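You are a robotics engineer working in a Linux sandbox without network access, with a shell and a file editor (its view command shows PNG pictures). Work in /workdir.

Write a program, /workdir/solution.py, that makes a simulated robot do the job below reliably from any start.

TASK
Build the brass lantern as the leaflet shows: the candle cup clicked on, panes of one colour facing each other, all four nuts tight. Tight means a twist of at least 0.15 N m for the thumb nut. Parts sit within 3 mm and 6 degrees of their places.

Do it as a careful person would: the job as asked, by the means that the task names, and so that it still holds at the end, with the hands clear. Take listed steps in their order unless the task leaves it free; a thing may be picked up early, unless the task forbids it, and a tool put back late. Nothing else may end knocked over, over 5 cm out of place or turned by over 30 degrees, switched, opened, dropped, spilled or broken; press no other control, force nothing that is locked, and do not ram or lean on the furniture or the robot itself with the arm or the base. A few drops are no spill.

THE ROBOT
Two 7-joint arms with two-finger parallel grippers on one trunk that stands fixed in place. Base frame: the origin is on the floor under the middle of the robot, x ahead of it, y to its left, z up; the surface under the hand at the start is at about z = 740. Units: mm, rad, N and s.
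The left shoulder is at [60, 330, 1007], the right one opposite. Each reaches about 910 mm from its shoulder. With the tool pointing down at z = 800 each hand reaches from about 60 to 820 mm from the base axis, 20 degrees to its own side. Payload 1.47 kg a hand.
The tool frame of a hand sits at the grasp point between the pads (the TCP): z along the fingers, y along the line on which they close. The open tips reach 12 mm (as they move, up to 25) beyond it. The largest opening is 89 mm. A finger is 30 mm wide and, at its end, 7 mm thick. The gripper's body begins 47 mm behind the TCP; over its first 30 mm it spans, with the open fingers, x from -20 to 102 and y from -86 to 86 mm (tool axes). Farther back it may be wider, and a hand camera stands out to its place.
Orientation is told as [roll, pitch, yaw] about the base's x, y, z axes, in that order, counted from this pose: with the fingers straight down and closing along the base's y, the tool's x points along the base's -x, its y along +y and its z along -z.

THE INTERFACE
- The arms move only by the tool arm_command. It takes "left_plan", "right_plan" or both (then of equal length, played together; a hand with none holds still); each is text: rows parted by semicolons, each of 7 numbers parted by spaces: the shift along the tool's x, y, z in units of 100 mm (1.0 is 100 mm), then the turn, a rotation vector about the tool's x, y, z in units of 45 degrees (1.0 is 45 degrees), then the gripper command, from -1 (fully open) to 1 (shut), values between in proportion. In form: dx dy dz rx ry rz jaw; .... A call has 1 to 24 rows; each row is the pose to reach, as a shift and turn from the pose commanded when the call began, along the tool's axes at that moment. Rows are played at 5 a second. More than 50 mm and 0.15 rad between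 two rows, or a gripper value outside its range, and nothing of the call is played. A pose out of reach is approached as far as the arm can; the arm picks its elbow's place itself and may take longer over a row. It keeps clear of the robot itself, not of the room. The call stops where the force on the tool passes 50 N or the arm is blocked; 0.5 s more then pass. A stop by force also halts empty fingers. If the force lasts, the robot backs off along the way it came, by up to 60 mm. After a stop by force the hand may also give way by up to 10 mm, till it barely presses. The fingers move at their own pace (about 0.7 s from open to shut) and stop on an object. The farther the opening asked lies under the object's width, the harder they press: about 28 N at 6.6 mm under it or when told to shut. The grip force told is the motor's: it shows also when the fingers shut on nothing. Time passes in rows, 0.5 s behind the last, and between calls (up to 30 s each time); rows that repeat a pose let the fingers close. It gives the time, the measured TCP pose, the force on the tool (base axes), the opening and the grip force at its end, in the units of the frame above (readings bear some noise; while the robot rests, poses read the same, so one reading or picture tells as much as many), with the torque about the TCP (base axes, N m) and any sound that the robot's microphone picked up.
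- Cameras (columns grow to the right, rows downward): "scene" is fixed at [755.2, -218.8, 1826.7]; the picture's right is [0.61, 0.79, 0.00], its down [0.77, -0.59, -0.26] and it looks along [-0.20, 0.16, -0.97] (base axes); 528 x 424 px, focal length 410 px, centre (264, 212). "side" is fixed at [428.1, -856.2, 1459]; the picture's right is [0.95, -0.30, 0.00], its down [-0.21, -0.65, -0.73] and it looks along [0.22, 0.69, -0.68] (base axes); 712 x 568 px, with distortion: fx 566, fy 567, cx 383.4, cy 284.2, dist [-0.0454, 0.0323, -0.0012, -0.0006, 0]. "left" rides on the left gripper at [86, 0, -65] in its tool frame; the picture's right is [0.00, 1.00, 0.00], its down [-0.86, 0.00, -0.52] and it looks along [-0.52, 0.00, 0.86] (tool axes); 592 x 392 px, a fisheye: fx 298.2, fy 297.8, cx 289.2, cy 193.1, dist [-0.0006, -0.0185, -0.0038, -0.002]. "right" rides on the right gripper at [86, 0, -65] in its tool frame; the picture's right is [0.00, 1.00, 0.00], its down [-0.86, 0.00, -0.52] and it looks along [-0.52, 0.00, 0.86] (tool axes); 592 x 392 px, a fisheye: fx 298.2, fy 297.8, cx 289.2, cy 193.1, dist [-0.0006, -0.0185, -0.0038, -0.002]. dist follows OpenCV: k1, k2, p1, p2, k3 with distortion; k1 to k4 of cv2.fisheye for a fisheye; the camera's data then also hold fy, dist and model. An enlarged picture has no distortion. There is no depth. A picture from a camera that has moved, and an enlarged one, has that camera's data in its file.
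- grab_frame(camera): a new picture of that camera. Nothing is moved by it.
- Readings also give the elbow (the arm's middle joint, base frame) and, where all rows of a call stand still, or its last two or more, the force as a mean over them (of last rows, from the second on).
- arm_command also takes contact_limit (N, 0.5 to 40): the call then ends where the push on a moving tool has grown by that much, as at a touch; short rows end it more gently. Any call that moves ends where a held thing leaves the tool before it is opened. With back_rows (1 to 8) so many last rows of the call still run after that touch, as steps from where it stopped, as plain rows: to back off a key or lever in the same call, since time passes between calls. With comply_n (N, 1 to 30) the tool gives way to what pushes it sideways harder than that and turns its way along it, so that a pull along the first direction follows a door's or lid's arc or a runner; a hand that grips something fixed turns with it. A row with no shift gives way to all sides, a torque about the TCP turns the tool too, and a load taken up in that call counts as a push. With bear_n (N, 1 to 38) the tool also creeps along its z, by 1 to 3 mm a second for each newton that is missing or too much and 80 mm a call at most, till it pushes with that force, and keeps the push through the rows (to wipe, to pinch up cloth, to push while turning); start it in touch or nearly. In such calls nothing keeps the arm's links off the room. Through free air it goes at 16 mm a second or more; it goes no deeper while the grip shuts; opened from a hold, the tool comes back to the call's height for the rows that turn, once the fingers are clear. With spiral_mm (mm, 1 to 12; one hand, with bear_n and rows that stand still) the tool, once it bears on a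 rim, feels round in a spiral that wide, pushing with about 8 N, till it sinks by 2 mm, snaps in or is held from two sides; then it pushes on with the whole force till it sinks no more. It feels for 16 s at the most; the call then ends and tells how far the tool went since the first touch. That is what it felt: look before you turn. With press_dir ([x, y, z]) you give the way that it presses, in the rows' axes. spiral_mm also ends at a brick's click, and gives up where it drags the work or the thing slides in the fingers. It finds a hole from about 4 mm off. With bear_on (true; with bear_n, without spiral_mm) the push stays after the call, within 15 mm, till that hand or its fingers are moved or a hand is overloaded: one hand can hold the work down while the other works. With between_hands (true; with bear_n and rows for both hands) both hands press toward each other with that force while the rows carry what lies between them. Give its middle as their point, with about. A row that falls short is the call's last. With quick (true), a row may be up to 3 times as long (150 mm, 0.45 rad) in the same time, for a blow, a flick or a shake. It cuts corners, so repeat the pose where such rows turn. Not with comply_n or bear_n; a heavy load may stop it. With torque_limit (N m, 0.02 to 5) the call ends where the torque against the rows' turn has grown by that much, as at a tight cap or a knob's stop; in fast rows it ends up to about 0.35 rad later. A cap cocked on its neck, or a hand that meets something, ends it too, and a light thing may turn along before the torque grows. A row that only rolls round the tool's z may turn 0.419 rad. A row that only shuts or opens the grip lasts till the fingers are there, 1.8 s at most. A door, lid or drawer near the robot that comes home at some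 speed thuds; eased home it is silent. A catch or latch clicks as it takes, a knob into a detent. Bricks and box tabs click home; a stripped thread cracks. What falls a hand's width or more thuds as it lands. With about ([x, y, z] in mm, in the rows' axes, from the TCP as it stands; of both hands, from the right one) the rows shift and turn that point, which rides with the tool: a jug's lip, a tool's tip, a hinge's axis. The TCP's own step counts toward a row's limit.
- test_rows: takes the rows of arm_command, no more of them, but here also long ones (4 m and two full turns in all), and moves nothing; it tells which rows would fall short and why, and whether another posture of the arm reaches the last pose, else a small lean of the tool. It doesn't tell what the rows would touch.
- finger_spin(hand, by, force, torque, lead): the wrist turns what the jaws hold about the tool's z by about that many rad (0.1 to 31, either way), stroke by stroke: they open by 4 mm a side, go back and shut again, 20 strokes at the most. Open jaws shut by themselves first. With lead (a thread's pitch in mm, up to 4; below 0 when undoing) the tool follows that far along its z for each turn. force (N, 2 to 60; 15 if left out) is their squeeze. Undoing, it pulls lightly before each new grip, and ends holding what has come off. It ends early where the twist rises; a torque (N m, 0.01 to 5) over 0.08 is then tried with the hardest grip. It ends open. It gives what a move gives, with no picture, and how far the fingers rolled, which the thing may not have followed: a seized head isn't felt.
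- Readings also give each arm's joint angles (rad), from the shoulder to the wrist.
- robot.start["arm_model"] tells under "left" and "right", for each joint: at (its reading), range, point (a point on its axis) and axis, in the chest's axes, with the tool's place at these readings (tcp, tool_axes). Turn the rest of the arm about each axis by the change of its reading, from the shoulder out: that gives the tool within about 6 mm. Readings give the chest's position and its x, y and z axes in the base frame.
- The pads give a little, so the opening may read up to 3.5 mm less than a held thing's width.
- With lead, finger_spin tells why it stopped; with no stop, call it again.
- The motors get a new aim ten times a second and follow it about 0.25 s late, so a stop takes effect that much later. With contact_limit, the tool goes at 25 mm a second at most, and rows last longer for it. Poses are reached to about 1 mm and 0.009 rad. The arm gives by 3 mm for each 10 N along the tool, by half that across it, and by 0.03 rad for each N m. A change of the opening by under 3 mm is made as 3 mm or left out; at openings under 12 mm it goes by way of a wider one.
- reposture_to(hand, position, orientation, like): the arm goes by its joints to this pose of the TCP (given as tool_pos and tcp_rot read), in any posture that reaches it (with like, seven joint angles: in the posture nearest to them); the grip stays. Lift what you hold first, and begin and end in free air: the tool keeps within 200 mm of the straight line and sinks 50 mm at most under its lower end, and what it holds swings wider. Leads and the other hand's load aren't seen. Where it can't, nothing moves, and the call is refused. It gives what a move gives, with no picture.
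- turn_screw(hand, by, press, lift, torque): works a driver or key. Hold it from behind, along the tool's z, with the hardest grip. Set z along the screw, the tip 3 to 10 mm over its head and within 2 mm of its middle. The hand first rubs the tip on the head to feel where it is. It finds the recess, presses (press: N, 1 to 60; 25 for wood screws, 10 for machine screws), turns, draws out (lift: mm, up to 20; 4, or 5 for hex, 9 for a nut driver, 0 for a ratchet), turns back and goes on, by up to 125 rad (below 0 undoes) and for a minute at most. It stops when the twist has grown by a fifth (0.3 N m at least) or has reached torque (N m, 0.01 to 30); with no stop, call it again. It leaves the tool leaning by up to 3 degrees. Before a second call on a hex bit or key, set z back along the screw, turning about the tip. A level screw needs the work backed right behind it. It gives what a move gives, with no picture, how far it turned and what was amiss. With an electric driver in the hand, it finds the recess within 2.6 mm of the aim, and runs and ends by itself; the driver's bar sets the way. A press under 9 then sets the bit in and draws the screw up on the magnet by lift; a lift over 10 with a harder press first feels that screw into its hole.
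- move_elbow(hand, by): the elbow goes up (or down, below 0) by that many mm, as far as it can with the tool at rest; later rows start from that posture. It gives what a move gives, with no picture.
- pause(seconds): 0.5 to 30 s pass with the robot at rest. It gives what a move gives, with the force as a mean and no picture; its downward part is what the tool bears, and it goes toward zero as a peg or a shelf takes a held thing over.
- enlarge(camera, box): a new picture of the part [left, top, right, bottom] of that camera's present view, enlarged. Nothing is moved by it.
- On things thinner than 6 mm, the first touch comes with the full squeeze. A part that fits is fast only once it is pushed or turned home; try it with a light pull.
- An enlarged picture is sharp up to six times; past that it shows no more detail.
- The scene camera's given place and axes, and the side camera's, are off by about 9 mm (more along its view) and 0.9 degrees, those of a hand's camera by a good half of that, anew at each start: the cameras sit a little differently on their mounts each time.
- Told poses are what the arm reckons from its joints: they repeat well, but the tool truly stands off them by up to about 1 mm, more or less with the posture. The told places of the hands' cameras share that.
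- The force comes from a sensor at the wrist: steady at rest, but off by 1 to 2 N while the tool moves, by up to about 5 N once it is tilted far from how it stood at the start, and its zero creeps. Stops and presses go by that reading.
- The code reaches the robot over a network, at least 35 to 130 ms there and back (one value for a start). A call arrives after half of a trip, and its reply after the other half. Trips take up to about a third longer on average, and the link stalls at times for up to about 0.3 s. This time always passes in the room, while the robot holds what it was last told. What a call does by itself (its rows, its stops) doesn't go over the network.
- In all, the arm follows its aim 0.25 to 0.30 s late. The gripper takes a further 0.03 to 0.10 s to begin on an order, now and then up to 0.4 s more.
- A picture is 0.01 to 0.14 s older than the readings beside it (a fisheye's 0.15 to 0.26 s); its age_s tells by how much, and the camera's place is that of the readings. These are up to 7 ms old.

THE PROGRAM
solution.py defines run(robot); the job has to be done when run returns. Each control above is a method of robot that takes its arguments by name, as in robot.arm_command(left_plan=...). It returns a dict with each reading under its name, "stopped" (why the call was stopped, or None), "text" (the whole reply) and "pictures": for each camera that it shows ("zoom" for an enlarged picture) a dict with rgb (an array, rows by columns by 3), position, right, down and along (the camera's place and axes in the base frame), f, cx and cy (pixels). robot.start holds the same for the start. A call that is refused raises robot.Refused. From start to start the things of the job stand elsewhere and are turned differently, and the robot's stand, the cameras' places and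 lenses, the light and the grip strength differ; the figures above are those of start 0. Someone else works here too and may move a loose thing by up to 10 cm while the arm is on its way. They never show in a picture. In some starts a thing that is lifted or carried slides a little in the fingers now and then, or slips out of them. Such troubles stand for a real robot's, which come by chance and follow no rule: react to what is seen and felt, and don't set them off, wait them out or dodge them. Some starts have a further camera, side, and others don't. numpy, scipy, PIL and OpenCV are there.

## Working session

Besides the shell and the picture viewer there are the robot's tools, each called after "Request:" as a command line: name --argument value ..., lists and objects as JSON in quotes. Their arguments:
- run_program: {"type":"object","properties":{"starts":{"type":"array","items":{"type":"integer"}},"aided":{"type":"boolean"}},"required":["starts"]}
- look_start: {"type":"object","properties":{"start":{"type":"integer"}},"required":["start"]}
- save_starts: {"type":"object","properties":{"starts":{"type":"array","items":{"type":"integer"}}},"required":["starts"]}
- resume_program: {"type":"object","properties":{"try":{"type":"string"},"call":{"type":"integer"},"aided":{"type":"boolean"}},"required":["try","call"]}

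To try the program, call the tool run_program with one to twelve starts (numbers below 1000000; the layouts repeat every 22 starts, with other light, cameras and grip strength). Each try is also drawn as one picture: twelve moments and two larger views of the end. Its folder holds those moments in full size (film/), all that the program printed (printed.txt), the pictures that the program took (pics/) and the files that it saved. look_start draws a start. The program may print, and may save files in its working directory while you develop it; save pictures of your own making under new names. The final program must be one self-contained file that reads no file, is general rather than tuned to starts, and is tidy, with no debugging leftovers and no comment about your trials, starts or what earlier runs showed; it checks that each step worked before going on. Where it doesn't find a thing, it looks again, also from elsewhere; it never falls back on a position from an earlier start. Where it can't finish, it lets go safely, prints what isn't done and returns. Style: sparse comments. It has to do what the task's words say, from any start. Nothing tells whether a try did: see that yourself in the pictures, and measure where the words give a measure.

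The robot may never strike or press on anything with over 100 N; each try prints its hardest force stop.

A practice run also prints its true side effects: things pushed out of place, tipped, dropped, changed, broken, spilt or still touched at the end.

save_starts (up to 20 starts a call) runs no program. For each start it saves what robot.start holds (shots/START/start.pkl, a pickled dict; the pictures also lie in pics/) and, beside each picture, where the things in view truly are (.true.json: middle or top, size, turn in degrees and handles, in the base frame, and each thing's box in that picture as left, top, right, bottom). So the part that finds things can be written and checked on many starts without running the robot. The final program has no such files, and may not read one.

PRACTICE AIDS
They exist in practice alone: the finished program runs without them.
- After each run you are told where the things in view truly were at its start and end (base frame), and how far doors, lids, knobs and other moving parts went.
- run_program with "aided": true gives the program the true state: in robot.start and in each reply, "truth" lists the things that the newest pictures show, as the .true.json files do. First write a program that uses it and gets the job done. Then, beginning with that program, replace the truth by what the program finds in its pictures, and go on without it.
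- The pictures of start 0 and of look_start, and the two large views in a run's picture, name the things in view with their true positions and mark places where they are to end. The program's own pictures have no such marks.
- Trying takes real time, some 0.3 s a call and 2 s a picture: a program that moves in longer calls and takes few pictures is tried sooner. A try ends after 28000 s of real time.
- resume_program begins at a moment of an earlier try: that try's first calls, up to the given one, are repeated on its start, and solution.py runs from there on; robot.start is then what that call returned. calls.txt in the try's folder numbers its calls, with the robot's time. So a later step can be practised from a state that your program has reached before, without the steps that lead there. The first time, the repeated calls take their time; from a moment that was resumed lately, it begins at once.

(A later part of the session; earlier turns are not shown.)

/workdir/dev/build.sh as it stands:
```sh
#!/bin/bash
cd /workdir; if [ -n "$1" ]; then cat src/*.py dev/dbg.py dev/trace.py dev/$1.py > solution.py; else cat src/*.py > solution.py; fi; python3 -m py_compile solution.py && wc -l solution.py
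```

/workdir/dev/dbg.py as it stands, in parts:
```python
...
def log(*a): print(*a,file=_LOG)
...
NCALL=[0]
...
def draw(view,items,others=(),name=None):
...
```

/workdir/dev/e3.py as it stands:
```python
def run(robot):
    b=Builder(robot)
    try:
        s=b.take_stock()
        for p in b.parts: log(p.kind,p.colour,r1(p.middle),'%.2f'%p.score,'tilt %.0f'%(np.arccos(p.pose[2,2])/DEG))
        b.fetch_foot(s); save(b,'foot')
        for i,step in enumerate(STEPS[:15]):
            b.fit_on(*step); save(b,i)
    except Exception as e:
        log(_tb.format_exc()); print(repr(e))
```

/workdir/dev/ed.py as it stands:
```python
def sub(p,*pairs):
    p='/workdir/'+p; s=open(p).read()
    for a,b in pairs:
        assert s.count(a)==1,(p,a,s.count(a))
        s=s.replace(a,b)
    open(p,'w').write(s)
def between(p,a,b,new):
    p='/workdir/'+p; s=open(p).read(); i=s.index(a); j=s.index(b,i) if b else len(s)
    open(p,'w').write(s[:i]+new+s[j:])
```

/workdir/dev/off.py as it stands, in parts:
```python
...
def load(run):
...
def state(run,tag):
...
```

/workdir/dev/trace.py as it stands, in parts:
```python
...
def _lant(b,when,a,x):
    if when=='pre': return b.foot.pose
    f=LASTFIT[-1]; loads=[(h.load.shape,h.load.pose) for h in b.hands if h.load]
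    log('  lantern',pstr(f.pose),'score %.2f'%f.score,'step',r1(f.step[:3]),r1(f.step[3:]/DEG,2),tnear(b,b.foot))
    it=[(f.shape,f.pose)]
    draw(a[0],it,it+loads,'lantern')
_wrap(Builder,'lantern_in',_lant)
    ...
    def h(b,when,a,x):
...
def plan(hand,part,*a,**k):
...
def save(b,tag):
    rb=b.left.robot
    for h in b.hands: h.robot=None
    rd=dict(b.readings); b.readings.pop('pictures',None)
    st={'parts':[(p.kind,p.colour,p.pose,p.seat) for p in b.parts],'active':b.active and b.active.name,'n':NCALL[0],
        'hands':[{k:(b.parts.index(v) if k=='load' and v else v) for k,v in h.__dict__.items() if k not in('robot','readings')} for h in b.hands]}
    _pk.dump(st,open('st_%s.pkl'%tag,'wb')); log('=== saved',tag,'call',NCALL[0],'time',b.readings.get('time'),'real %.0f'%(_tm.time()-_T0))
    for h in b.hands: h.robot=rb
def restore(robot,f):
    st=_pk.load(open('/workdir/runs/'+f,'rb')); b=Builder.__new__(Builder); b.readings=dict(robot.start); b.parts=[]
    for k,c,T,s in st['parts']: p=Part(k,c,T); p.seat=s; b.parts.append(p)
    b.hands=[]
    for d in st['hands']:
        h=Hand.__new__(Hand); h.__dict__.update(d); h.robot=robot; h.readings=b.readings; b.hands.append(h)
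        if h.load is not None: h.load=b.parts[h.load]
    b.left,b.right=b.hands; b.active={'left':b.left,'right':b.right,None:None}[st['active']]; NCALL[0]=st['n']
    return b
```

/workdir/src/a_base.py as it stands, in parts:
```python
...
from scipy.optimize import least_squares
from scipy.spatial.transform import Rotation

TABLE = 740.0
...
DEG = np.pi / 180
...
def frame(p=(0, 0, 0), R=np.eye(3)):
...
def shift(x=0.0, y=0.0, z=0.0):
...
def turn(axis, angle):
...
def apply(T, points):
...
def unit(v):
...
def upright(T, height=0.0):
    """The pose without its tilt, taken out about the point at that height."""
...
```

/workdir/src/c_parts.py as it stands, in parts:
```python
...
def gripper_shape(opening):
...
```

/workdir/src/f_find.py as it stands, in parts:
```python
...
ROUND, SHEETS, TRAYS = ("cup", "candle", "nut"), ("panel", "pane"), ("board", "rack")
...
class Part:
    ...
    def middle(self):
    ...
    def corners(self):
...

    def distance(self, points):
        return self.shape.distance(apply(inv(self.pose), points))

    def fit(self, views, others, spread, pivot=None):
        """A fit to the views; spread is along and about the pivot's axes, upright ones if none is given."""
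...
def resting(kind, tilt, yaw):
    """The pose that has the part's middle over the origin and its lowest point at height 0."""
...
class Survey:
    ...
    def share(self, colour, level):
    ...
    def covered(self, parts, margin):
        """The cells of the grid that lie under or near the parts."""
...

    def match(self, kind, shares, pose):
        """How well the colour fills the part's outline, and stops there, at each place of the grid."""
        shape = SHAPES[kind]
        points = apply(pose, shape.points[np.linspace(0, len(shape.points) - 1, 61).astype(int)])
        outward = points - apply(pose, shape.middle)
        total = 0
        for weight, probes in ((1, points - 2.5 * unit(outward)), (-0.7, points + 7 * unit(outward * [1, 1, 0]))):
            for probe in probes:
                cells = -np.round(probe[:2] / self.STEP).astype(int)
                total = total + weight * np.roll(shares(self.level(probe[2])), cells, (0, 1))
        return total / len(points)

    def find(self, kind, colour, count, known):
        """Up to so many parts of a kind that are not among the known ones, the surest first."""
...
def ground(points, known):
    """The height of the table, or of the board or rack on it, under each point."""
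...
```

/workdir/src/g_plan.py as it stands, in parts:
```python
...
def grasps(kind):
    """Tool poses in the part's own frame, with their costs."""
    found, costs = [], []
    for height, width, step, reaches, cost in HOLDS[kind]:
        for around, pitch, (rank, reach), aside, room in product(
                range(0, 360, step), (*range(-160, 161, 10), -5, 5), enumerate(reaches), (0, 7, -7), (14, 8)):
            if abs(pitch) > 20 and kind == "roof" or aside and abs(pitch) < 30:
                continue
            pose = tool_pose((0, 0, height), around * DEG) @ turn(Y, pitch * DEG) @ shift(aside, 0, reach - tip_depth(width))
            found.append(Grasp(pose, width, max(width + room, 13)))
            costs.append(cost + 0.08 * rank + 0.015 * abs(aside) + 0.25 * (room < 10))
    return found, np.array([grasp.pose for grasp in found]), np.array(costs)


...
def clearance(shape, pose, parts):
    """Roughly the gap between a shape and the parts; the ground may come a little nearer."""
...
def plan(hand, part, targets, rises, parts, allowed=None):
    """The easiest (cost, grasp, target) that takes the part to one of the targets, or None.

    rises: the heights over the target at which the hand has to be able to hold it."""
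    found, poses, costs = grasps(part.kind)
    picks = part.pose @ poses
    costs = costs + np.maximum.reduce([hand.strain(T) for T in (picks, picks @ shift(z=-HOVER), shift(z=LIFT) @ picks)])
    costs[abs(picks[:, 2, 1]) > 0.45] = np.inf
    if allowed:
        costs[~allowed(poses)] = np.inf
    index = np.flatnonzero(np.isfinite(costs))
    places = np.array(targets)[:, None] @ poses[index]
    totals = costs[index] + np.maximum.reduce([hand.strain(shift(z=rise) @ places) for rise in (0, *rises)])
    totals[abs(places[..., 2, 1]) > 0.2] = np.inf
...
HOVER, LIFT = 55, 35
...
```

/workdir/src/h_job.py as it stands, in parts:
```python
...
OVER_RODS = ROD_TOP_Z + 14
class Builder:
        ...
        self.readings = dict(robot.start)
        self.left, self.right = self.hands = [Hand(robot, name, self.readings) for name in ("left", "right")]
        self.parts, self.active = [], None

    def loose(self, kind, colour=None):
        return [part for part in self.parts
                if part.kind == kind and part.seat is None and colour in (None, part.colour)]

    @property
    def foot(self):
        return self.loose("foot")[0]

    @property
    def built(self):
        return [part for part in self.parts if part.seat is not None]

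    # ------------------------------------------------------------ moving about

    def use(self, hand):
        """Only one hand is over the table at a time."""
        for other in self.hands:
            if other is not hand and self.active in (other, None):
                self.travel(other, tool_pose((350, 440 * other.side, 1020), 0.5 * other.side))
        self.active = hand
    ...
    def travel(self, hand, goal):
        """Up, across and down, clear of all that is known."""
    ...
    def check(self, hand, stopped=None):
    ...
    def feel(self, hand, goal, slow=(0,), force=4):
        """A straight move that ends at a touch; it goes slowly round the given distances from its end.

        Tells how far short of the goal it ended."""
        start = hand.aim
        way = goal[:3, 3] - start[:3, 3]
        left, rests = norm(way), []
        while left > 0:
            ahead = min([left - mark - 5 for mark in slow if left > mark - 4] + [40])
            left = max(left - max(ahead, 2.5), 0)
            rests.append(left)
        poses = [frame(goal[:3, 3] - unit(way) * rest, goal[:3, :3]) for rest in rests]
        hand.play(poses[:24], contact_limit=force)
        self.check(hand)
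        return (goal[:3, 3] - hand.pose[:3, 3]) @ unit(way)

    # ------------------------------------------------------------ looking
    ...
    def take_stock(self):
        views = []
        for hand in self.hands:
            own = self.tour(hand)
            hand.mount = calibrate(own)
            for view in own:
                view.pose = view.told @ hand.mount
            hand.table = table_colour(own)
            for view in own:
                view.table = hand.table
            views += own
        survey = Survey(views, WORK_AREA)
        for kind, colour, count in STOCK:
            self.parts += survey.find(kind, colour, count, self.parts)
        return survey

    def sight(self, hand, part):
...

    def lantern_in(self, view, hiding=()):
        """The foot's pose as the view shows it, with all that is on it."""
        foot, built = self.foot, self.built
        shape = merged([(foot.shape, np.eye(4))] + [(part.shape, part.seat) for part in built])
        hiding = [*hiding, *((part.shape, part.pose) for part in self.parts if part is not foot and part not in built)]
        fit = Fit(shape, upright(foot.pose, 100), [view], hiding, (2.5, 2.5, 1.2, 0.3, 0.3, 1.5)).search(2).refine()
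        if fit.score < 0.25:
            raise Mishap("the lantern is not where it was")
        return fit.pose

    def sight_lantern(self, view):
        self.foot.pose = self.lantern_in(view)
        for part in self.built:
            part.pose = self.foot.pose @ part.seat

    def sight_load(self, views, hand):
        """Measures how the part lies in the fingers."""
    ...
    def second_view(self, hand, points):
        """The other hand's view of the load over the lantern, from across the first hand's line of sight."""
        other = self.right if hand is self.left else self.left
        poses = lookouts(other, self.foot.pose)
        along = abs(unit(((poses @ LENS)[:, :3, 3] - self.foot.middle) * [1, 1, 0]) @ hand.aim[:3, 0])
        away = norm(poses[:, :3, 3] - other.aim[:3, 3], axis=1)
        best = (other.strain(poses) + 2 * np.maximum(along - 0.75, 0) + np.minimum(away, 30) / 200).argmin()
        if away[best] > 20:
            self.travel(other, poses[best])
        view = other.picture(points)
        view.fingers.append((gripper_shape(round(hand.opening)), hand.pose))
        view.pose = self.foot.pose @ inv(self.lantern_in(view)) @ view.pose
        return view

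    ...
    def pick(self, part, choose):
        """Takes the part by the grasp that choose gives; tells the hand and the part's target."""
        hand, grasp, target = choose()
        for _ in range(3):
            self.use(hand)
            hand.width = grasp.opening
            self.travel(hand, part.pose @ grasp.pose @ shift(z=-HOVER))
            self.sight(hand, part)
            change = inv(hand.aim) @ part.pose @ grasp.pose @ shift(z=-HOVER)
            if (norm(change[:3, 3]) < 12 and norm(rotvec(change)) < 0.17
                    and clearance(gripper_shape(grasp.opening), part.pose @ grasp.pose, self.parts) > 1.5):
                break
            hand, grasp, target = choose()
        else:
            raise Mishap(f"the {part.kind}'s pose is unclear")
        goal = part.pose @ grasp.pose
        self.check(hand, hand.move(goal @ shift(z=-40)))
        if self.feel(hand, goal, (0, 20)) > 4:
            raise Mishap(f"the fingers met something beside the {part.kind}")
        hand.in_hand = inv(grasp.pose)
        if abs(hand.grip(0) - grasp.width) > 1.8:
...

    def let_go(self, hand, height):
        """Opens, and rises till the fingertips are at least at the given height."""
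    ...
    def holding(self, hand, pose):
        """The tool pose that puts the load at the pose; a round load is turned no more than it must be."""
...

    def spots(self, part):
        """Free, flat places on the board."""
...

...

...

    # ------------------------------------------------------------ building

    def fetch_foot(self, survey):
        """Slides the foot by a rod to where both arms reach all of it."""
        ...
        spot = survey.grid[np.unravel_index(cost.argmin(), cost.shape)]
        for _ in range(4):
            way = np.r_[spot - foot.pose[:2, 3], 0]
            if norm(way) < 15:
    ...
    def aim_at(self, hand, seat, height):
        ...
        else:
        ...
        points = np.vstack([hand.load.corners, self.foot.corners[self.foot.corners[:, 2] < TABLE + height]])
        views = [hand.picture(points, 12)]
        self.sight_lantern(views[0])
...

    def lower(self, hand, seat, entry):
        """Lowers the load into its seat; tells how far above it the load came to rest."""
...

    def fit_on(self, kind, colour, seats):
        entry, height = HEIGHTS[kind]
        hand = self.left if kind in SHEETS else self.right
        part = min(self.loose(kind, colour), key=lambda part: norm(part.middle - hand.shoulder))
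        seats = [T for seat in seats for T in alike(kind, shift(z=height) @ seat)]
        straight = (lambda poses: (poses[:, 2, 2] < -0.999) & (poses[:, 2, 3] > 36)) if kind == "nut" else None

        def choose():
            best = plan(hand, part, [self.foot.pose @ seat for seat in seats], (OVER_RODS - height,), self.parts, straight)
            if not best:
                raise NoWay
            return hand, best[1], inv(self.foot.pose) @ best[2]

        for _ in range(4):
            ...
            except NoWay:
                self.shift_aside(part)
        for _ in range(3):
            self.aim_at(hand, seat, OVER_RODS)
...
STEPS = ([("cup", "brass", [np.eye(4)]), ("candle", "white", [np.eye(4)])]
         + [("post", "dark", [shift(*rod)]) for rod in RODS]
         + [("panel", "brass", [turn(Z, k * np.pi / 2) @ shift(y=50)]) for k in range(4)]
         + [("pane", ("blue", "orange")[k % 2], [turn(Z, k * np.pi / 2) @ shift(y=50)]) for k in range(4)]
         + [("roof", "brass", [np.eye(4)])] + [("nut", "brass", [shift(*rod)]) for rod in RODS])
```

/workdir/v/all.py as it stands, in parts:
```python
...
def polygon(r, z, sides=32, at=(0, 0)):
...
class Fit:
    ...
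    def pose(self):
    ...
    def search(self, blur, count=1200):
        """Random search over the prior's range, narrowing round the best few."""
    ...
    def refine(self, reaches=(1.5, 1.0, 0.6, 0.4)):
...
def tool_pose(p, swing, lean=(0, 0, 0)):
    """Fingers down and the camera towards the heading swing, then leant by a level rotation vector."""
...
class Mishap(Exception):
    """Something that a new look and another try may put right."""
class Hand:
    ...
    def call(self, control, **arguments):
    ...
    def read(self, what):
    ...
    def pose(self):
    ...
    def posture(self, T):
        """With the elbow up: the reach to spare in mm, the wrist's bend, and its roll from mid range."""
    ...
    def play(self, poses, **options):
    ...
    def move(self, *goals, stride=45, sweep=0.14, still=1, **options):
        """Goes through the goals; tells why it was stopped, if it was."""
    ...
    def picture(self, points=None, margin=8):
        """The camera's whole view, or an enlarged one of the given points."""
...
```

```bash
cd /workdir; cat > /tmp/p.py <<'E'
exec(open('/workdir/dev/ed.py').read())
sub('src/f_find.py',("""    def distance(self, points):
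        return self.shape.distance(apply(inv(self.pose), points))
""","""    @property
    def gripped(self):
        \"\"\"The pose once the fingers have shut: a sheet that leans in its slot straightens.\"\"\"
        return upright(self.pose, 7) if self.kind in SHEETS and self.pose[2, 2] > 0.985 else self.pose

    def distance(self, points):
        return self.shape.distance(apply(inv(self.pose), points))
"""))
sub('src/g_plan.py',("picks = part.pose @ poses","picks = part.gripped @ poses"),("(0, 7, -7), (14, 8))","(0, 7, -7), (16, 8))"))
sub('src/h_job.py',
("""        hand.play(poses[:24], contact_limit=force)
        self.check(hand)
        return (goal[:3, 3] - hand.pose[:3, 3]) @ unit(way)
""","""        stopped = hand.play(poses[:24] or [goal], contact_limit=force)
        self.check(hand)
        return (goal[:3, 3] - hand.pose[:3, 3]) @ unit(way) if stopped else 0.0
"""),
("self.travel(hand, part.pose @ grasp.pose @ shift(z=-HOVER))","self.travel(hand, part.gripped @ grasp.pose @ shift(z=-HOVER))"),
("change = inv(hand.aim) @ part.pose @ grasp.pose @ shift(z=-HOVER)","goal = part.gripped @ grasp.pose\n            change = inv(hand.aim) @ goal @ shift(z=-HOVER)"),
("clearance(gripper_shape(grasp.opening), part.pose @ grasp.pose, self.parts)","clearance(gripper_shape(grasp.opening), goal, self.parts)"),
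("        goal = part.pose @ grasp.pose\n",""),
("def lantern_in(self, view, hiding=()):","def lantern_in(self, views):"),
("as the view shows it","as the views show it"),
("hiding = [*hiding, *((part.shape, part.pose) for part in self.parts if part is not foot and part not in built)]","hiding = [(part.shape, part.pose) for part in self.parts if part is not foot and part not in built]"),
("upright(foot.pose, 100), [view], hiding","upright(foot.pose, 100), views, hiding"),
("""    def sight_lantern(self, view):
        self.foot.pose = self.lantern_in(view)""","""    def sight_lantern(self, *views):
        self.foot.pose = self.lantern_in(views)"""),
("        view.pose = self.foot.pose @ inv(self.lantern_in(view)) @ view.pose\n",""),
)
between('src/h_job.py','        views = [hand.picture(points, 12)]','    def lower(self','''        own = hand.picture(points, 12)
        if height < OVER_RODS:
            return self.sight_lantern(own)
        # The second view is tied to the first by whichever thing the first shows well.
        second = self.second_view(hand, points)
        if hand.load.kind == "roof":
            self.sight_load([own], hand)
            seen = hand.load.fit([second], self.built, (2, 2, 2, 0.3, 0.3, 0.3)).search(2).refine().pose
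            second.pose = hand.load.pose @ inv(seen) @ second.pose
            self.sight_lantern(own, second)
        else:
            self.sight_lantern(own)
            second.pose = self.foot.pose @ inv(self.lantern_in([second])) @ second.pose
            self.sight_load([own, second], hand)

''')
sub('dev/trace.py',("    draw(a[0],it,it+loads,'lantern')","    for k,v in enumerate(a[0]): draw(v,it,it+loads,'lantern%d'%k)"))
E
python3 /tmp/p.py; cat > dev/e4.py <<'E'
def spin(h,**k):
    r=h.call('finger_spin',hand=h.name,**k); h.aim=h.pose; log(r['text'][-700:]); return r
def run(robot):
    b=restore(robot,'009_start6/st_13.pkl')
    try:
        b.fit_on(*STEPS[14]); save(b,14)
        def fin(hand,part,seat,short):
            save(b,'touch'); log('short',short)
            pts=apply(b.foot.pose@seat,np.array(list(product((-20,20),(-20,20),(-10,55)))))
            def look(n): cv2.imwrite('look%d.jpg'%n,b.left.picture(pts).rgb[...,::-1])
            look(0)
            spin(hand,by=6.28,lead=1.0,torque=0.25); look(1)
            spin(hand,by=12.56,lead=1.0,torque=0.25); look(2)
        b.finish=fin
        _l=b.lower
        def low(hand,seat,entry):
            _l(hand,seat,entry); return 0
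        b.lower=low
        b.fit_on(*STEPS[15])
    except Exception as e:
        log(_tb.format_exc()); print(repr(e))
E
dev/build.sh e4; sed -n '244,252p' runs/009_start6/calls.txt | cut -c1-150
```

```text
1502 solution.py
244 491.0 s arm_command
245 495.2 s arm_command
246 496.5 s arm_command
247 497.6 s arm_command
248 499.3 s arm_command
249 504.3 s arm_command
250 508.8 s arm_command
251 508.9 s enlarge
252 510.1 s arm_command
```

Request:
resume_program --try "009_start6" --call 248 --aided true

```text
start 6: the program ran to its end; ended at 615 s after 68 calls; force stops 0; side effects: none; picture: runs/010_start6/film.png
truly, at the start (base frame, mm): lantern foot middle [666.0, 116.0, 816.0], turned -161.0 degrees; short candle middle [601.0, -139.0, 779.0], turned 112.0 degrees; corner post middle [712.0, -139.0, 804.0], turned -87.0 degrees; pierced panel middle [537.0, 301.0, 767.0], turned -93.0 degrees; orange pane middle [542.0, 421.0, 785.0], turned -93.0 degrees; corner post middle [708.0, -73.0, 804.0], turned -87.0 degrees; pierced panel middle [603.0, 298.0, 767.0], turned -93.0 degrees; blue pane middle [611.0, 418.0, 785.0], turned -93.0 degrees; corner post middle [638.0, -77.0, 804.0], turned -87.0 degrees; pierced panel middle [669.0, 295.0, 767.0], turned -93.0 degrees; orange pane middle [673.0, 414.0, 785.0], turned -93.0 degrees; corner post middle [642.0, -143.0, 804.0], turned -87.0 degrees; pierced panel middle [735.0, 291.0, 767.0], turned -93.0 degrees; blue pane middle [739.0, 411.0, 785.0], turned -93.0 degrees; domed roof middle [700.0, -350.0, 786.0], turned 170.0 degrees; candle cup middle [573.0, -67.0, 762.0], turned 157.0 degrees
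truly, at the end (base frame, mm): lantern foot middle [575.0, 59.0, 816.0], turned 178.0 degrees; short candle middle [575.0, 59.0, 806.0], turned 140.0 degrees; corner post middle [526.0, 111.0, 819.0], turned -90.0 degrees; pierced panel middle [577.0, 110.0, 782.0], turned -1.0 degrees; orange pane middle [525.0, 61.0, 836.0], turned 88.0 degrees; corner post middle [524.0, 11.0, 819.0], turned -93.0 degrees; pierced panel middle [525.0, 61.0, 782.0], turned 88.0 degrees; blue pane middle [576.0, 109.0, 836.0], turned 178.0 degrees; corner post middle [624.0, 8.0, 819.0], turned -92.0 degrees; pierced panel middle [574.0, 9.0, 782.0], turned -2.0 degrees; orange pane middle [625.0, 58.0, 836.0], turned 89.0 degrees; corner post middle [626.0, 108.0, 819.0], turned -93.0 degrees; pierced panel middle [625.0, 57.0, 782.0], turned -91.0 degrees; blue pane middle [574.0, 9.0, 836.0], turned 178.0 degrees; domed roof middle [576.0, 60.0, 911.0], turned 179.0 degrees; candle cup middle [575.0, 59.0, 778.0], turned 141.0 degrees
UnboundLocalError("cannot access local variable 'seat' where it is not associated with a value")
```

```bash
cd /workdir; cat runs/010_start6/log.txt | cut -c1-225 | sed 's/arm_c //; s/contact_limit/cl/' | grep -v '^    \|File' | head -120; ls runs/010_start6
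```

```text
  plan right roof [699.8, -348.8, 786.4] ('cost 0.01', '[0.0, 0.0, 74.0] R[155.9, -90.0, 0.0]', 40, 'pick', [80.29, 1.0, 0.37], [-0.0, -0.0, -1.0], 'place', [48.3, 1.32, -0.15], [-0.0, -0.0, -1.0]) 0.0s
  #249 504s/558 l n21  -> [351.6, 440.8, 1020.5] F[0.0, 0.1, -0.2] T[-0.01, -0.02, 0.0] op16.7/0.1 q[-0.6, 1.5, 0.7] 
  #250 508s/562 r n16  -> [700.7, -348.0, 877.8] F[-0.2, 0.3, 0.4] T[-0.04, -0.03, -0.01] op40.0/0.0 q[0.1, 1.1, -0.4] 
  sight roof [699.0, -349.3, 749.8] R[0.1, 0.1, 79.9] scores [0.72] truth d[-0.9, 0.7, 0.8] yaw 170.0 tilt 0 z[749.0, 823.0]
  #252 509s/564 r n2  -> [699.6, -348.5, 863.3] F[-0.2, 0.2, 0.3] T[-0.02, -0.03, 0.0] op40.5/0.0 q[0.1, 1.1, -0.4] 
  #253 512s/567 r n8 {'cl': 4} -> [699.6, -348.2, 823.6] F[-0.2, 0.3, 0.4] T[-0.05, -0.03, 0.0] op40.0/0.1 q[0.1, 1.0, -0.4] 
  feel -> 0.0 2.8s
  #254 513s/569 r n1  -> [699.3, -348.7, 823.5] F[-1.3, -0.5, 1.0] T[-0.2, -0.12, -0.07] op23.5/28.0 q[0.1, 1.0, -0.4] 
  #255 515s/571 r n3  -> [699.2, -348.7, 858.9] F[0.1, 0.3, -2.2] T[-0.05, 0.02, -0.01] op23.5/28.0 q[0.1, 1.1, -0.4] 
  pick -> ('right', '[-0.0, -0.0, 74.0] R[155.9, -90.0, -0.0]') 18.4s
  #256 520s/577 r n19  -> [575.3, 59.9, 981.2] F[-0.1, 0.3, -2.1] T[-0.05, -0.02, 0.0] op23.5/28.2 q[-0.1, 1.4, 0.2] 
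  #258 522s/582 l n8  -> [417.6, 317.7, 1039.1] F[0.1, 0.4, 0.0] T[-0.06, 0.0, -0.04] op16.7/0.0 q[-0.6, 0.9, 0.9] 
  load score 0.73 step [-0.86, 0.02, -0.34] [-0.32, -0.02, -0.23] doubt [0.13, 0.07, 0.09] [0.06, 0.12, 0.06]
  lantern [573.8, 59.1, 740.2] R[-0.1, 0.1, -1.3] score 0.55 step [-0.8, 0.4, -0.5] [-0.14, 0.07, 0.34] truth d[-0.4, -0.1, 0.7] yaw 178.0 tilt 0 z[740.0, 892.0]
  #260 523s/586 r n2  -> [574.5, 60.6, 972.9] F[-0.2, -0.1, -2.1] T[0.01, -0.02, 0.0] op23.5/27.2 q[-0.1, 1.4, 0.2] 
  #261 525s/591 r n6 {'cl': 12} -> [574.9, 60.3, 952.6] F[-0.3, 0.2, -2.2] T[-0.04, -0.04, -0.01] op23.5/27.6 q[-0.1, 1.3, 0.2] 
  feel -> 0.0 4.8s
  #262 527s/596 r n4 {'cl': 5} -> [575.0, 60.6, 948.4] F[0.0, 0.2, -1.5] T[0.0, -0.04, -0.01] op23.5/27.6 q[-0.1, 1.3, 0.2] ['stopped in row 4']
  feel -> 5.557243007110125 5.6s
  lower -> 0.5572430071101246 12.3s
  #263 528s/599 r n1  -> [575.1, 60.6, 948.6] F[0.1, 0.1, 0.6] T[-0.01, 0.0, -0.01] op40.0/0.1 q[-0.1, 1.3, 0.2] 
  #264 529s/600 r n4  -> [575.0, 60.0, 978.4] F[-0.2, 0.2, 0.3] T[-0.03, -0.03, -0.01] op40.0/0.1 q[-0.1, 1.4, 0.2] 
=== saved 14 call 264 time 529.4 real 600
  plan right nut [552.7, -291.8, 761.9] None 0.3s
  plan right nut [552.7, -291.8, 761.9] ('cost 1.57', '[0.0, 14.1, 34.8] R[104.1, -104.1, 37.9]', 40.8, 'pick', [316.04, 0.55, -0.45], [0.68, 0.34, -0.65], 'place', [185.83, 0.55, 1.93], [0.45, 0.46, -0.77]) 0.2s
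  #265 535s/607 r n23  -> [527.7, -174.0, 1009.1] F[0.1, 0.7, 0.3] T[-0.13, 0.05, -0.03] op40.0/0.0 q[0.1, 0.5, 1.7] 
  #266 540s/611 r n23  -> [499.1, -319.0, 811.7] F[0.6, 0.0, 0.8] T[-0.12, 0.13, 0.02] op40.0/0.2 q[0.6, -0.6, 1.5] 
  sight nut [568.7, -286.0, 761.4] R[79.3, -49.5, -49.9] scores [0.59, 0.58, 0.59, 0.53] 
  #268 542s/613 r n2  -> [511.0, -315.6, 801.2] F[0.7, 0.0, 1.0] T[-0.13, 0.16, 0.04] op40.0/0.0 q[0.5, -0.7, 1.5] 
  #269 545s/616 r n8 {'cl': 4} -> [538.2, -302.4, 775.8] F[0.1, 0.2, 1.6] T[-0.13, 0.16, 0.02] op40.5/0.0 q[0.5, -0.7, 1.5] ['stopped in row 8']
  feel -> -0.14817325184806665 2.8s
  #270 546s/618 r n1  -> [537.8, -302.7, 776.3] F[0.2, -1.4, 2.8] T[-0.18, 0.14, -0.01] op24.9/28.3 q[0.5, -0.7, 1.5] 
  #271 548s/620 r n3  -> [537.7, -301.9, 811.0] F[0.9, 0.1, 0.6] T[-0.14, 0.2, 0.03] op24.9/27.8 q[0.6, -0.7, 1.5] 
  pick -> ('right', '[-11.6, -0.0, 35.8] R[-104.1, 104.1, -37.9]') 19.0s
  #272 552s/626 r n19  -> [607.6, -320.8, 833.6] F[0.6, 0.2, 0.5] T[-0.15, 0.16, 0.01] op24.9/27.9 q[-0.0, -0.1, 0.5] 
  #273 557s/632 r n19  -> [666.5, -337.4, 807.5] F[0.3, 0.3, 0.6] T[-0.17, 0.1, -0.02] op24.9/28.1 q[-0.7, 0.3, -0.6] 
  load score 0.63 step [-0.05, -0.02, 0.72] [-0.0, -0.68, -0.03] doubt [0.25, 0.06, 0.22] [0.29, 0.61, 0.39]
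  #275 558s/635 r n2  -> [666.4, -337.7, 795.2] F[0.6, 0.4, 0.6] T[-0.19, 0.14, -0.01] op24.9/27.5 q[-0.7, 0.3, -0.6] 
  #276 560s/637 r n5 {'cl': 3} -> [666.7, -337.8, 783.5] F[0.5, 0.1, 1.1] T[-0.13, 0.11, 0.0] op24.9/27.7 q[-0.7, 0.2, -0.6] ['stopped in row 5']
  feel -> 3.672825081348604 2.1s
  #277 561s/638 r n1  -> [666.7, -337.8, 783.5] F[0.4, 0.2, 1.0] T[-0.14, 0.11, -0.01] op40.7/0.1 q[-0.7, 0.2, -0.6] 
  #278 562s/639 r n5  -> [665.7, -337.7, 846.3] F[0.4, -0.1, 1.1] T[-0.12, 0.11, 0.0] op40.7/0.1 q[-0.7, 0.3, -0.6] 
  plan right nut [676.9, -327.4, 764.6] None 0.0s
  plan right nut [676.9, -327.4, 764.6] ('cost 0.01', '[0.0, 0.0, 34.0] R[68.9, -166.3, -0.0]', 40.8, 'pick', [105.75, 0.87, -0.0], [-0.01, 0.0, -1.0], 'place', [77.43, 0.94, 0.0], [0.0, 0.0, -1.0]) 0.5s
  #279 567s/642 r n16  -> [676.5, -326.6, 836.9] F[-0.2, 0.4, 0.4] T[-0.05, -0.04, -0.01] op40.7/0.1 q[-0.6, 1.1, 0.3] 
  sight nut [677.7, -327.1, 749.6] R[-0.0, -0.0, 0.0] scores [0.78, 0.78, 0.34, 0.33] 
  plan right nut [677.7, -327.1, 766.1] ('cost 0.01', '[0.0, 0.0, 34.0] R[180.0, 0.0, 0.0]', 40.8, 'pick', [106.93, 0.86, -0.0], [0.0, -0.0, -1.0], 'place', [77.43, 0.94, -0.0], [0.0, 0.0, -1.0]) 0.5s
  #281 569s/646 r n3  -> [677.5, -327.3, 838.9] F[-0.2, 0.1, 0.1] T[-0.01, -0.05, -0.01] op40.7/0.1 q[-0.6, 1.1, 0.3] 
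  sight nut [677.6, -327.0, 749.4] R[0.0, -0.0, -0.0] scores [0.78, 0.78, 0.37, 0.38] 
  #283 570s/648 r n2  -> [676.7, -326.6, 823.1] F[-0.3, 0.1, 0.4] T[-0.02, -0.05, 0.0] op40.7/0.0 q[-0.6, 1.0, 0.3] 
  #284 573s/651 r n8 {'cl': 4} -> [676.9, -327.3, 783.1] F[-0.2, 0.2, 0.1] T[-0.03, -0.03, 0.0] op40.7/0.1 q[-0.6, 1.0, 0.4] 
  feel -> 0.0 2.6s
  #285 574s/652 r n1  -> [677.0, -327.3, 783.5] F[-0.3, 0.2, 0.5] T[-0.05, -0.07, 0.0] op24.4/28.2 q[-0.6, 1.0, 0.4] 
  #286 576s/654 r n3  -> [676.8, -327.1, 818.3] F[0.0, 0.1, -0.3] T[-0.02, 0.0, -0.01] op24.4/27.3 q[-0.6, 1.0, 0.3] 
  pick -> ('right', '[0.0, -0.0, 34.0] R[180.0, 0.0, 0.0]') 14.8s
  #287 577s/655 r n5  -> [706.7, -325.7, 807.4] F[-0.1, 0.3, -0.1] T[-0.05, -0.03, -0.01] op24.4/27.5 q[-0.6, 1.1, 0.3] 
  load score 0.71 step [0.2, 0.02, 0.18] [0.03, -0.03, 0.0] doubt [0.27, 0.05, 0.23] [0.21, 0.27, 0.0]
  #289 578s/657 r n2  -> [706.1, -325.0, 794.4] F[-0.2, 0.3, -0.4] T[-0.04, -0.04, -0.01] op24.4/28.2 q[-0.6, 1.1, 0.3] 
  #290 580s/660 r n5 {'cl': 3} -> [707.1, -325.3, 783.7] F[0.2, 0.2, 0.3] T[-0.02, 0.01, -0.01] op24.4/27.4 q[-0.6, 1.1, 0.3] ['stopped in row 5']
  feel -> 5.163948181411361 2.2s
  #291 581s/661 r n1  -> [707.1, -325.3, 783.7] F[0.2, 0.2, 0.1] T[-0.03, 0.02, -0.01] op40.5/0.1 q[-0.6, 1.1, 0.3] 
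  #292 583s/662 r n5  -> [706.3, -325.7, 845.3] F[-0.2, 0.4, 0.4] T[-0.07, -0.03, -0.01] op40.5/0.1 q[-0.6, 1.2, 0.3] 
  plan right nut [707.3, -325.3, 766.0] None 0.0s
  plan right nut [707.3, -325.3, 766.0] ('cost 0.01', '[0.0, 0.0, 34.0] R[180.0, 0.0, 0.0]', 40.8, 'pick', [77.09, 0.94, -0.01], [-0.0, 0.0, -1.0], 'place', [137.28, 0.79, 0.0], [0.0, 0.0, -1.0]) 0.5s
  #293 585s/664 r n3  -> [706.3, -325.4, 838.2] F[0.0, 0.2, 0.2] T[-0.04, -0.01, 0.0] op40.5/0.1 q[-0.6, 1.2, 0.3] 
  sight nut [707.7, -324.9, 749.4] R[-0.1, -0.0, 0.0] scores [0.79, 0.79, 0.29, 0.4] 
  #295 586s/666 r n2  -> [706.7, -324.8, 822.6] F[-0.2, 0.2, 0.1] T[-0.04, -0.04, -0.01] op40.5/0.1 q[-0.6, 1.1, 0.3] 
  #296 589s/668 r n8 {'cl': 4} -> [706.4, -324.9, 782.4] F[-0.2, 0.1, 0.4] T[-0.02, -0.04, 0.0] op40.5/0.0 q[-0.6, 1.1, 0.3] 
  feel -> 0.0 1.6s
  #297 590s/669 r n1  -> [706.6, -324.9, 782.7] F[-0.1, 0.2, 0.8] T[-0.02, -0.07, 0.0] op24.4/27.8 q[-0.6, 1.1, 0.3] 
  #298 591s/670 r n3  -> [707.0, -325.1, 818.2] F[-0.4, -0.1, -0.5] T[0.02, -0.06, -0.01] op24.4/28.0 q[-0.6, 1.1, 0.3] 
  pick -> ('right', '[0.0, -0.0, 34.0] R[180.0, 0.0, 0.0]') 7.7s
  #299 593s/672 r n6  -> [646.0, -329.3, 806.9] F[-0.1, 0.1, -0.1] T[-0.02, -0.02, -0.01] op24.4/28.0 q[-0.6, 1.0, 0.4] 
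  load score 0.71 step [0.44, 0.05, -0.4] [0.02, -0.08, 0.0] doubt [0.27, 0.05, 0.23] [0.21, 0.27, 0.0]
  #301 594s/674 r n2  -> [646.6, -329.1, 793.6] F[-0.3, 0.2, 0.2] T[-0.03, -0.05, -0.01] op24.4/27.9 q[-0.6, 0.9, 0.4] 
  #302 596s/677 r n5 {'cl': 3} -> [646.3, -328.9, 782.8] F[-0.1, 0.2, 0.2] T[-0.02, -0.04, 0.0] op24.4/28.5 q[-0.7, 0.9, 0.4] ['stopped in row 5']
  feel -> 4.584182090829982 2.6s
  #303 597s/678 r n1  -> [646.3, -328.9, 782.8] F[-0.2, 0.2, 0.2] T[-0.04, -0.04, 0.0] op40.5/0.0 q[-0.7, 0.9, 0.4] 
  #304 599s/680 r n5  -> [646.1, -329.7, 845.2] F[-0.1, 0.0, 0.0] T[-0.01, -0.02, -0.01] op40.5/0.0 q[-0.6, 1.0, 0.4] 
  plan right nut [646.8, -329.0, 765.7] None 0.0s
  plan right nut [646.8, -329.0, 765.7] ('cost 0.01', '[0.0, 0.0, 34.0] R[180.0, 0.0, 0.0]', 40.8, 'pick', [138.62, 0.79, 0.01], [0.0, -0.0, -1.0], 'place', [77.43, 0.94, -0.0], [0.0, 0.0, -1.0]) 0.5s
  #305 601s/683 r n3  -> [645.8, -328.8, 837.8] F[-0.2, 0.0, 0.2] T[0.0, -0.04, -0.01] op40.5/0.0 q[-0.6, 1.0, 0.4] 
  sight nut [647.2, -328.6, 749.4] R[-0.1, -0.1, 0.0] scores [0.78, 0.78, 0.42, 0.29] 
  #307 602s/685 r n2  -> [646.3, -329.1, 823.7] F[-0.2, 0.1, 0.5] T[-0.01, -0.03, -0.01] op40.5/0.0 q[-0.6, 1.0, 0.4] 
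  #308 605s/690 r n8 {'cl': 4} -> [647.0, -328.7, 783.0] F[-0.3, 0.0, 0.5] T[0.0, -0.05, -0.01] op40.5/0.0 q[-0.7, 0.9, 0.4] 
  feel -> 0.0 4.7s
  #309 606s/692 r n1  -> [647.0, -328.8, 782.9] F[-0.1, 0.0, 0.2] T[-0.04, 0.01, -0.01] op24.4/27.4 q[-0.7, 0.9, 0.4] 
  #310 608s/693 r n3  -> [646.5, -329.2, 818.0] F[0.0, 0.2, -0.6] T[-0.03, -0.01, -0.01] op24.4/28.7 q[-0.6, 1.0, 0.4] 
  pick -> ('right', '[0.0, -0.0, 34.0] R[180.0, 0.0, 0.0]') 13.2s
  #311 609s/697 r n6  -> [707.0, -325.8, 806.7] F[-0.1, 0.2, -0.2] T[-0.03, -0.02, -0.01] op24.4/27.7 q[-0.6, 1.1, 0.3] 
  load score 0.71 step [-0.16, 0.03, -0.24] [0.07, -0.18, 0.0] doubt [0.26, 0.05, 0.22] [0.21, 0.27, 0.0]
  #313 611s/700 r n2  -> [706.9, -326.0, 794.0] F[-0.3, 0.2, -0.3] T[-0.03, -0.05, -0.01] op24.4/27.8 q[-0.7, 1.1, 0.3] 
  #314 612s/702 r n5 {'cl': 3} -> [707.5, -325.3, 783.0] F[-0.1, -0.1, 0.4] T[-0.02, -0.02, -0.01] op24.4/27.6 q[-0.7, 1.1, 0.4] ['stopped in row 5']
  feel -> 4.881493355172133 2.3s
  #315 613s/703 r n1  -> [707.5, -325.3, 783.0] F[-0.1, 0.0, 0.4] T[0.0, -0.02, -0.01] op40.5/0.0 q[-0.7, 1.1, 0.4] 
  #316 615s/705 r n5  -> [707.0, -325.6, 844.9] F[-0.2, 0.0, 0.0] T[-0.01, -0.03, -0.01] op40.5/0.0 q[-0.6, 1.2, 0.3] 
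Traceback (most recent call last):
UnboundLocalError: cannot access local variable 'seat' where it is not associated with a value

calls.txt
d251_roof.jpg
d259_lantern0.jpg
d259_lantern1.jpg
d259_load0.jpg
d267_nut.jpg
d274_load0.jpg
d280_nut.jpg
d282_nut.jpg
d288_load0.jpg
d294_nut.jpg
d300_load0.jpg
d306_nut.jpg
d312_load0.jpg
film
film.png
log.txt
pics
printed.txt
solution.py
st_14.pkl
```

```bash
cd /workdir; cat > dev/t11.py <<'E'
exec(open('/workdir/dev/off.py').read())
parts,H=state('010_start6','14')
foot=parts[2]
for op in (25,33,41):
  for z in (34,37,40):
    T=foot.pose@shift(50,50,137)@tool_pose((0,0,z),0)
    out=[]
    for a in range(0,360,45):
        P=T@turn(Z,a*DEG); out.append(min((round(float(clearance(gripper_shape(op),P,[p])),1),p.kind) for p in parts))
    print(op,z,out)
E
python3 dev/t11.py
```

```text
25 34 [(5.9, 'foot'), (5.9, 'foot'), (5.9, 'foot'), (5.9, 'foot'), (5.9, 'foot'), (5.9, 'foot'), (5.9, 'foot'), (5.9, 'foot')]
25 37 [(7.3, 'roof'), (7.4, 'foot'), (7.3, 'roof'), (7.4, 'foot'), (7.3, 'roof'), (7.4, 'foot'), (7.3, 'roof'), (7.4, 'foot')]
25 40 [(9.0, 'foot'), (9.0, 'foot'), (9.0, 'foot'), (9.0, 'foot'), (9.0, 'foot'), (9.0, 'foot'), (9.0, 'foot'), (9.0, 'foot')]
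33 34 [(5.1, 'roof'), (7.9, 'roof'), (5.1, 'roof'), (9.4, 'roof'), (5.1, 'roof'), (7.9, 'roof'), (5.1, 'roof'), (9.4, 'roof')]
33 37 [(7.2, 'roof'), (5.6, 'roof'), (7.2, 'roof'), (11.0, 'foot'), (7.2, 'roof'), (5.6, 'roof'), (7.2, 'roof'), (11.0, 'foot')]
33 40 [(7.9, 'roof'), (7.3, 'roof'), (7.9, 'roof'), (11.7, 'roof'), (7.9, 'roof'), (7.3, 'roof'), (7.9, 'roof'), (11.7, 'roof')]
41 34 [(3.9, 'roof'), (4.4, 'roof'), (3.9, 'roof'), (10.1, 'roof'), (3.9, 'roof'), (4.4, 'roof'), (3.9, 'roof'), (10.1, 'roof')]
41 37 [(4.4, 'roof'), (4.9, 'roof'), (4.4, 'roof'), (12.5, 'roof'), (4.4, 'roof'), (4.9, 'roof'), (4.4, 'roof'), (12.5, 'roof')]
41 40 [(4.9, 'roof'), (4.7, 'roof'), (4.9, 'roof'), (13.1, 'roof'), (4.9, 'roof'), (4.7, 'roof'), (4.9, 'roof'), (13.1, 'roof')]
```

```bash
cd /workdir; cat > /tmp/p.py <<'E'
exec(open('/workdir/dev/ed.py').read())
sub('src/a_base.py',("from scipy.spatial.transform","from scipy.spatial import cKDTree\nfrom scipy.spatial.transform"))
sub('src/h_job.py',("""            self.parts += survey.find(kind, colour, count, self.parts)
        return survey
""","""            self.parts += survey.find(kind, colour, count, self.parts)
        self.places, self.margins = survey.table_top(self.parts)
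"""))
sub('src/f_find.py',("    def match(self, kind","""    def table_top(self, parts):
        \"\"\"Places on the table, and how far each is from its edge and from things that are no part of the job.\"\"\"
        top = (self.share("table", 0) > 0.3) | self.covered(parts, 30)
        top = cv2.morphologyEx(top.astype(np.uint8), cv2.MORPH_CLOSE, np.ones((9, 9), np.uint8))
        margins = cv2.distanceTransform(np.pad(top, 1), cv2.DIST_L2, 5)[1:-1:2, 1:-1:2] * self.STEP
        places = self.grid[::2, ::2][margins > 0]
        return np.c_[places, np.full(len(places), TABLE)], margins[margins > 0]

    def match(self, kind"""))
between('src/h_job.py','    def spots(self','    # ------------------------------------------------------------ building','''    def easiest(self, part, targets, rises, allowed=None):
        """The (hand, grasp, target) that takes the part to one of the targets most easily, or None."""
        ways = [(hand, plan(hand, part, targets, rises, self.parts, allowed)) for hand in self.hands]
        ways = [(way[0] + 0.1 * (hand is not self.active), hand, *way[1:]) for hand, way in ways if way]
        return min(ways, key=lambda way: way[0])[1:] if ways else None

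    def free_room(self, part, heights):
        """How far each place on the table is from the other parts that stand higher than it."""
        points = np.vstack([apply(other.pose, other.shape.hull) for other in self.parts if other is not part])
        room = np.zeros(len(heights))
        for height in np.unique(heights):
            tree = cKDTree(points[points[:, 2] > height + 5, :2])
            room[heights == height] = tree.query(self.places[heights == height, :2])[0]
        return room

    def spots(self, part, hands):
        """A few free, flat places from which one of the hands can take the part."""
        heights = ground(self.places, self.parts)
        size = part.shape.radius + 10
        flat = np.all([ground(self.places + step, self.parts) == heights for step in polygon(size, 0, 8)], 0)
        room = np.minimum(self.free_room(part, heights), norm(self.places[:, :2] - self.site, axis=1) - 110)
        far = np.min([norm((self.places - hand.shoulder)[:, :2], axis=1) for hand in hands], 0)
        cost = (2 * np.maximum(abs(far - 590) - 50, 0) + norm(self.places - part.middle, axis=1) / 4
                + 3 * np.maximum(size + 50 - room, 0) + 5 * np.maximum(size + 35 - self.margins, 0))
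        cost[~flat | (room < size) | (self.margins < size) | (far > 690)] = np.inf
        found = []
        while len(found) < 5 and np.isfinite(cost.min()):
            found.append(np.r_[self.places[cost.argmin(), :2], heights[cost.argmin()]])
            cost[norm((self.places - found[-1])[:, :2], axis=1) < 40] = np.inf
        return found

    def shift_aside(self, part, hands):
        """Sets the part down for one of the hands: upright if that can be done, else on its side."""
        def choose():
            spots = self.spots(part, hands)
            for tilt, yaws, rolls in ((0, range(0, 360, 15), (0,)), (90, range(0, 360, 30), range(0, 360, 90))):
                for spot in spots:
                    targets = [frame(spot) @ resting(part.kind, tilt, yaw) @ turn(Z, roll * DEG)
                               for yaw in yaws for roll in rolls]
                    way = self.easiest(part, targets, (25,))
                    if way:
                        return way
            raise Mishap(f"the {part.kind} can't be gripped")

        hand, target = self.pick(part, choose)
        self.travel(hand, self.holding(hand, shift(z=25) @ target))
        self.sight_load([hand.picture(apply(hand.pose @ hand.in_hand, part.shape.corners), 25)], hand)
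        self.check(hand, hand.move(self.holding(hand, shift(z=12) @ target)))
        self.feel(hand, self.holding(hand, shift(z=-4) @ target), (4,), 3)
        self.let_go(hand, part.corners[:, 2].max() + 15)

''')
between('src/h_job.py','    def fetch_foot(self','        for _ in range(4):\n            way','''    def choose_site(self):
        """The place for the foot that both arms reach best."""
        far = np.max([norm((self.places - hand.shoulder)[:, :2], axis=1) for hand in self.hands], 0)
        room = self.free_room(self.foot, self.places[:, 2]) * (ground(self.places, self.parts) == TABLE)
        cost = far + 10 * np.maximum(82 - self.margins, 0) + 12 * np.maximum(110 - room, 0)
        self.site = self.places[cost.argmin(), :2]

    def fetch_foot(self):
        """Slides the foot to its site by a rod."""
        foot = self.foot
        others = [part for part in self.parts if part is not foot]
''')
sub('src/h_job.py',("way = np.r_[spot - foot","way = np.r_[self.site - foot"),
("""        hand = self.left if kind in SHEETS else self.right
        part = min(self.loose(kind, colour), key=lambda part: norm(part.middle - hand.shoulder))
""","""        part = min(self.loose(kind, colour), key=lambda part: min(norm(part.middle - hand.shoulder) for hand in self.hands))
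"""),
("""            best = plan(hand, part, [self.foot.pose @ seat for seat in seats], (OVER_RODS - height,), self.parts, straight)
            if not best:
                raise NoWay
            return hand, best[1], inv(self.foot.pose) @ best[2]
""","""            way = self.easiest(part, [self.foot.pose @ seat for seat in seats], (OVER_RODS - height,), straight)
            if not way:
                raise NoWay
            return way[0], way[1], inv(self.foot.pose) @ way[2]
"""),
("                self.shift_aside(part)\n","""                top = tool_pose((self.foot.pose @ seats[0])[:3, 3] + Z * (OVER_RODS - height + 2 * part.shape.middle[2] + 10), 0)
                hands = sorted(self.hands, key=lambda hand: -hand.posture(top)[0])
                self.shift_aside(part, hands[:2 if hands[1].posture(top)[0] > 15 else 1])
"""))
sub('dev/e3.py',("s=b.take_stock()","b.take_stock(); b.choose_site()"),("fetch_foot(s)","fetch_foot()"))
sub('dev/trace.py',("'n':NCALL[0],","'n':NCALL[0],'more':{k:v for k,v in b.__dict__.items() if k not in('parts','active','hands','left','right','readings','robot')},"),
("NCALL[0]=st['n']","NCALL[0]=st['n']; b.__dict__.update(st.get('more',{}))"))
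sub('dev/e4.py',("    try:\n","""    P=np.mgrid[485:800:6,-560:500:6,740:741].reshape(3,-1).T.astype(float); b.places=P; b.margins=np.min([P[:,0]-485,800-P[:,0],P[:,1]+560],0); b.site=b.foot.pose[:2,3]
    try:
"""))
E
python3 /tmp/p.py; dev/build.sh e4
```

```text
1537 solution.py
```

Request:
resume_program --try "009_start6" --call 248 --aided true

```text
start 6: the program ran to its end; ended at 593 s after 46 calls; force stops 0; side effects: lamp nut3 is still touched; picture: runs/011_start6/film.png
truly, at the start (base frame, mm): lantern foot middle [666.0, 116.0, 816.0], turned -161.0 degrees; short candle middle [601.0, -139.0, 779.0], turned 112.0 degrees; corner post middle [712.0, -139.0, 804.0], turned -87.0 degrees; pierced panel middle [537.0, 301.0, 767.0], turned -93.0 degrees; orange pane middle [542.0, 421.0, 785.0], turned -93.0 degrees; corner post middle [708.0, -73.0, 804.0], turned -87.0 degrees; pierced panel middle [603.0, 298.0, 767.0], turned -93.0 degrees; blue pane middle [611.0, 418.0, 785.0], turned -93.0 degrees; corner post middle [638.0, -77.0, 804.0], turned -87.0 degrees; pierced panel middle [669.0, 295.0, 767.0], turned -93.0 degrees; orange pane middle [673.0, 414.0, 785.0], turned -93.0 degrees; corner post middle [642.0, -143.0, 804.0], turned -87.0 degrees; pierced panel middle [735.0, 291.0, 767.0], turned -93.0 degrees; blue pane middle [739.0, 411.0, 785.0], turned -93.0 degrees; domed roof middle [700.0, -350.0, 786.0], turned 170.0 degrees; candle cup middle [573.0, -67.0, 762.0], turned 157.0 degrees
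truly, at the end (base frame, mm): lantern foot middle [575.0, 59.0, 816.0], turned 178.0 degrees; short candle middle [575.0, 59.0, 806.0], turned 140.0 degrees; corner post middle [527.0, 111.0, 819.0], turned -90.0 degrees; pierced panel middle [577.0, 110.0, 782.0], turned -2.0 degrees; orange pane middle [525.0, 62.0, 836.0], turned 88.0 degrees; corner post middle [524.0, 11.0, 819.0], turned -93.0 degrees; pierced panel middle [526.0, 62.0, 782.0], turned 88.0 degrees; blue pane middle [576.0, 109.0, 836.0], turned 178.0 degrees; corner post middle [624.0, 8.0, 819.0], turned -92.0 degrees; pierced panel middle [574.0, 9.0, 782.0], turned -2.0 degrees; orange pane middle [625.0, 58.0, 836.0], turned 89.0 degrees; corner post middle [627.0, 108.0, 819.0], turned -93.0 degrees; pierced panel middle [625.0, 57.0, 782.0], turned -91.0 degrees; blue pane middle [574.0, 9.0, 836.0], turned 178.0 degrees; domed roof middle [576.0, 59.0, 911.0], turned 178.0 degrees; candle cup middle [575.0, 59.0, 778.0], turned 141.0 degrees
AttributeError("Can't get local object 'run.<locals>.fin'")
```

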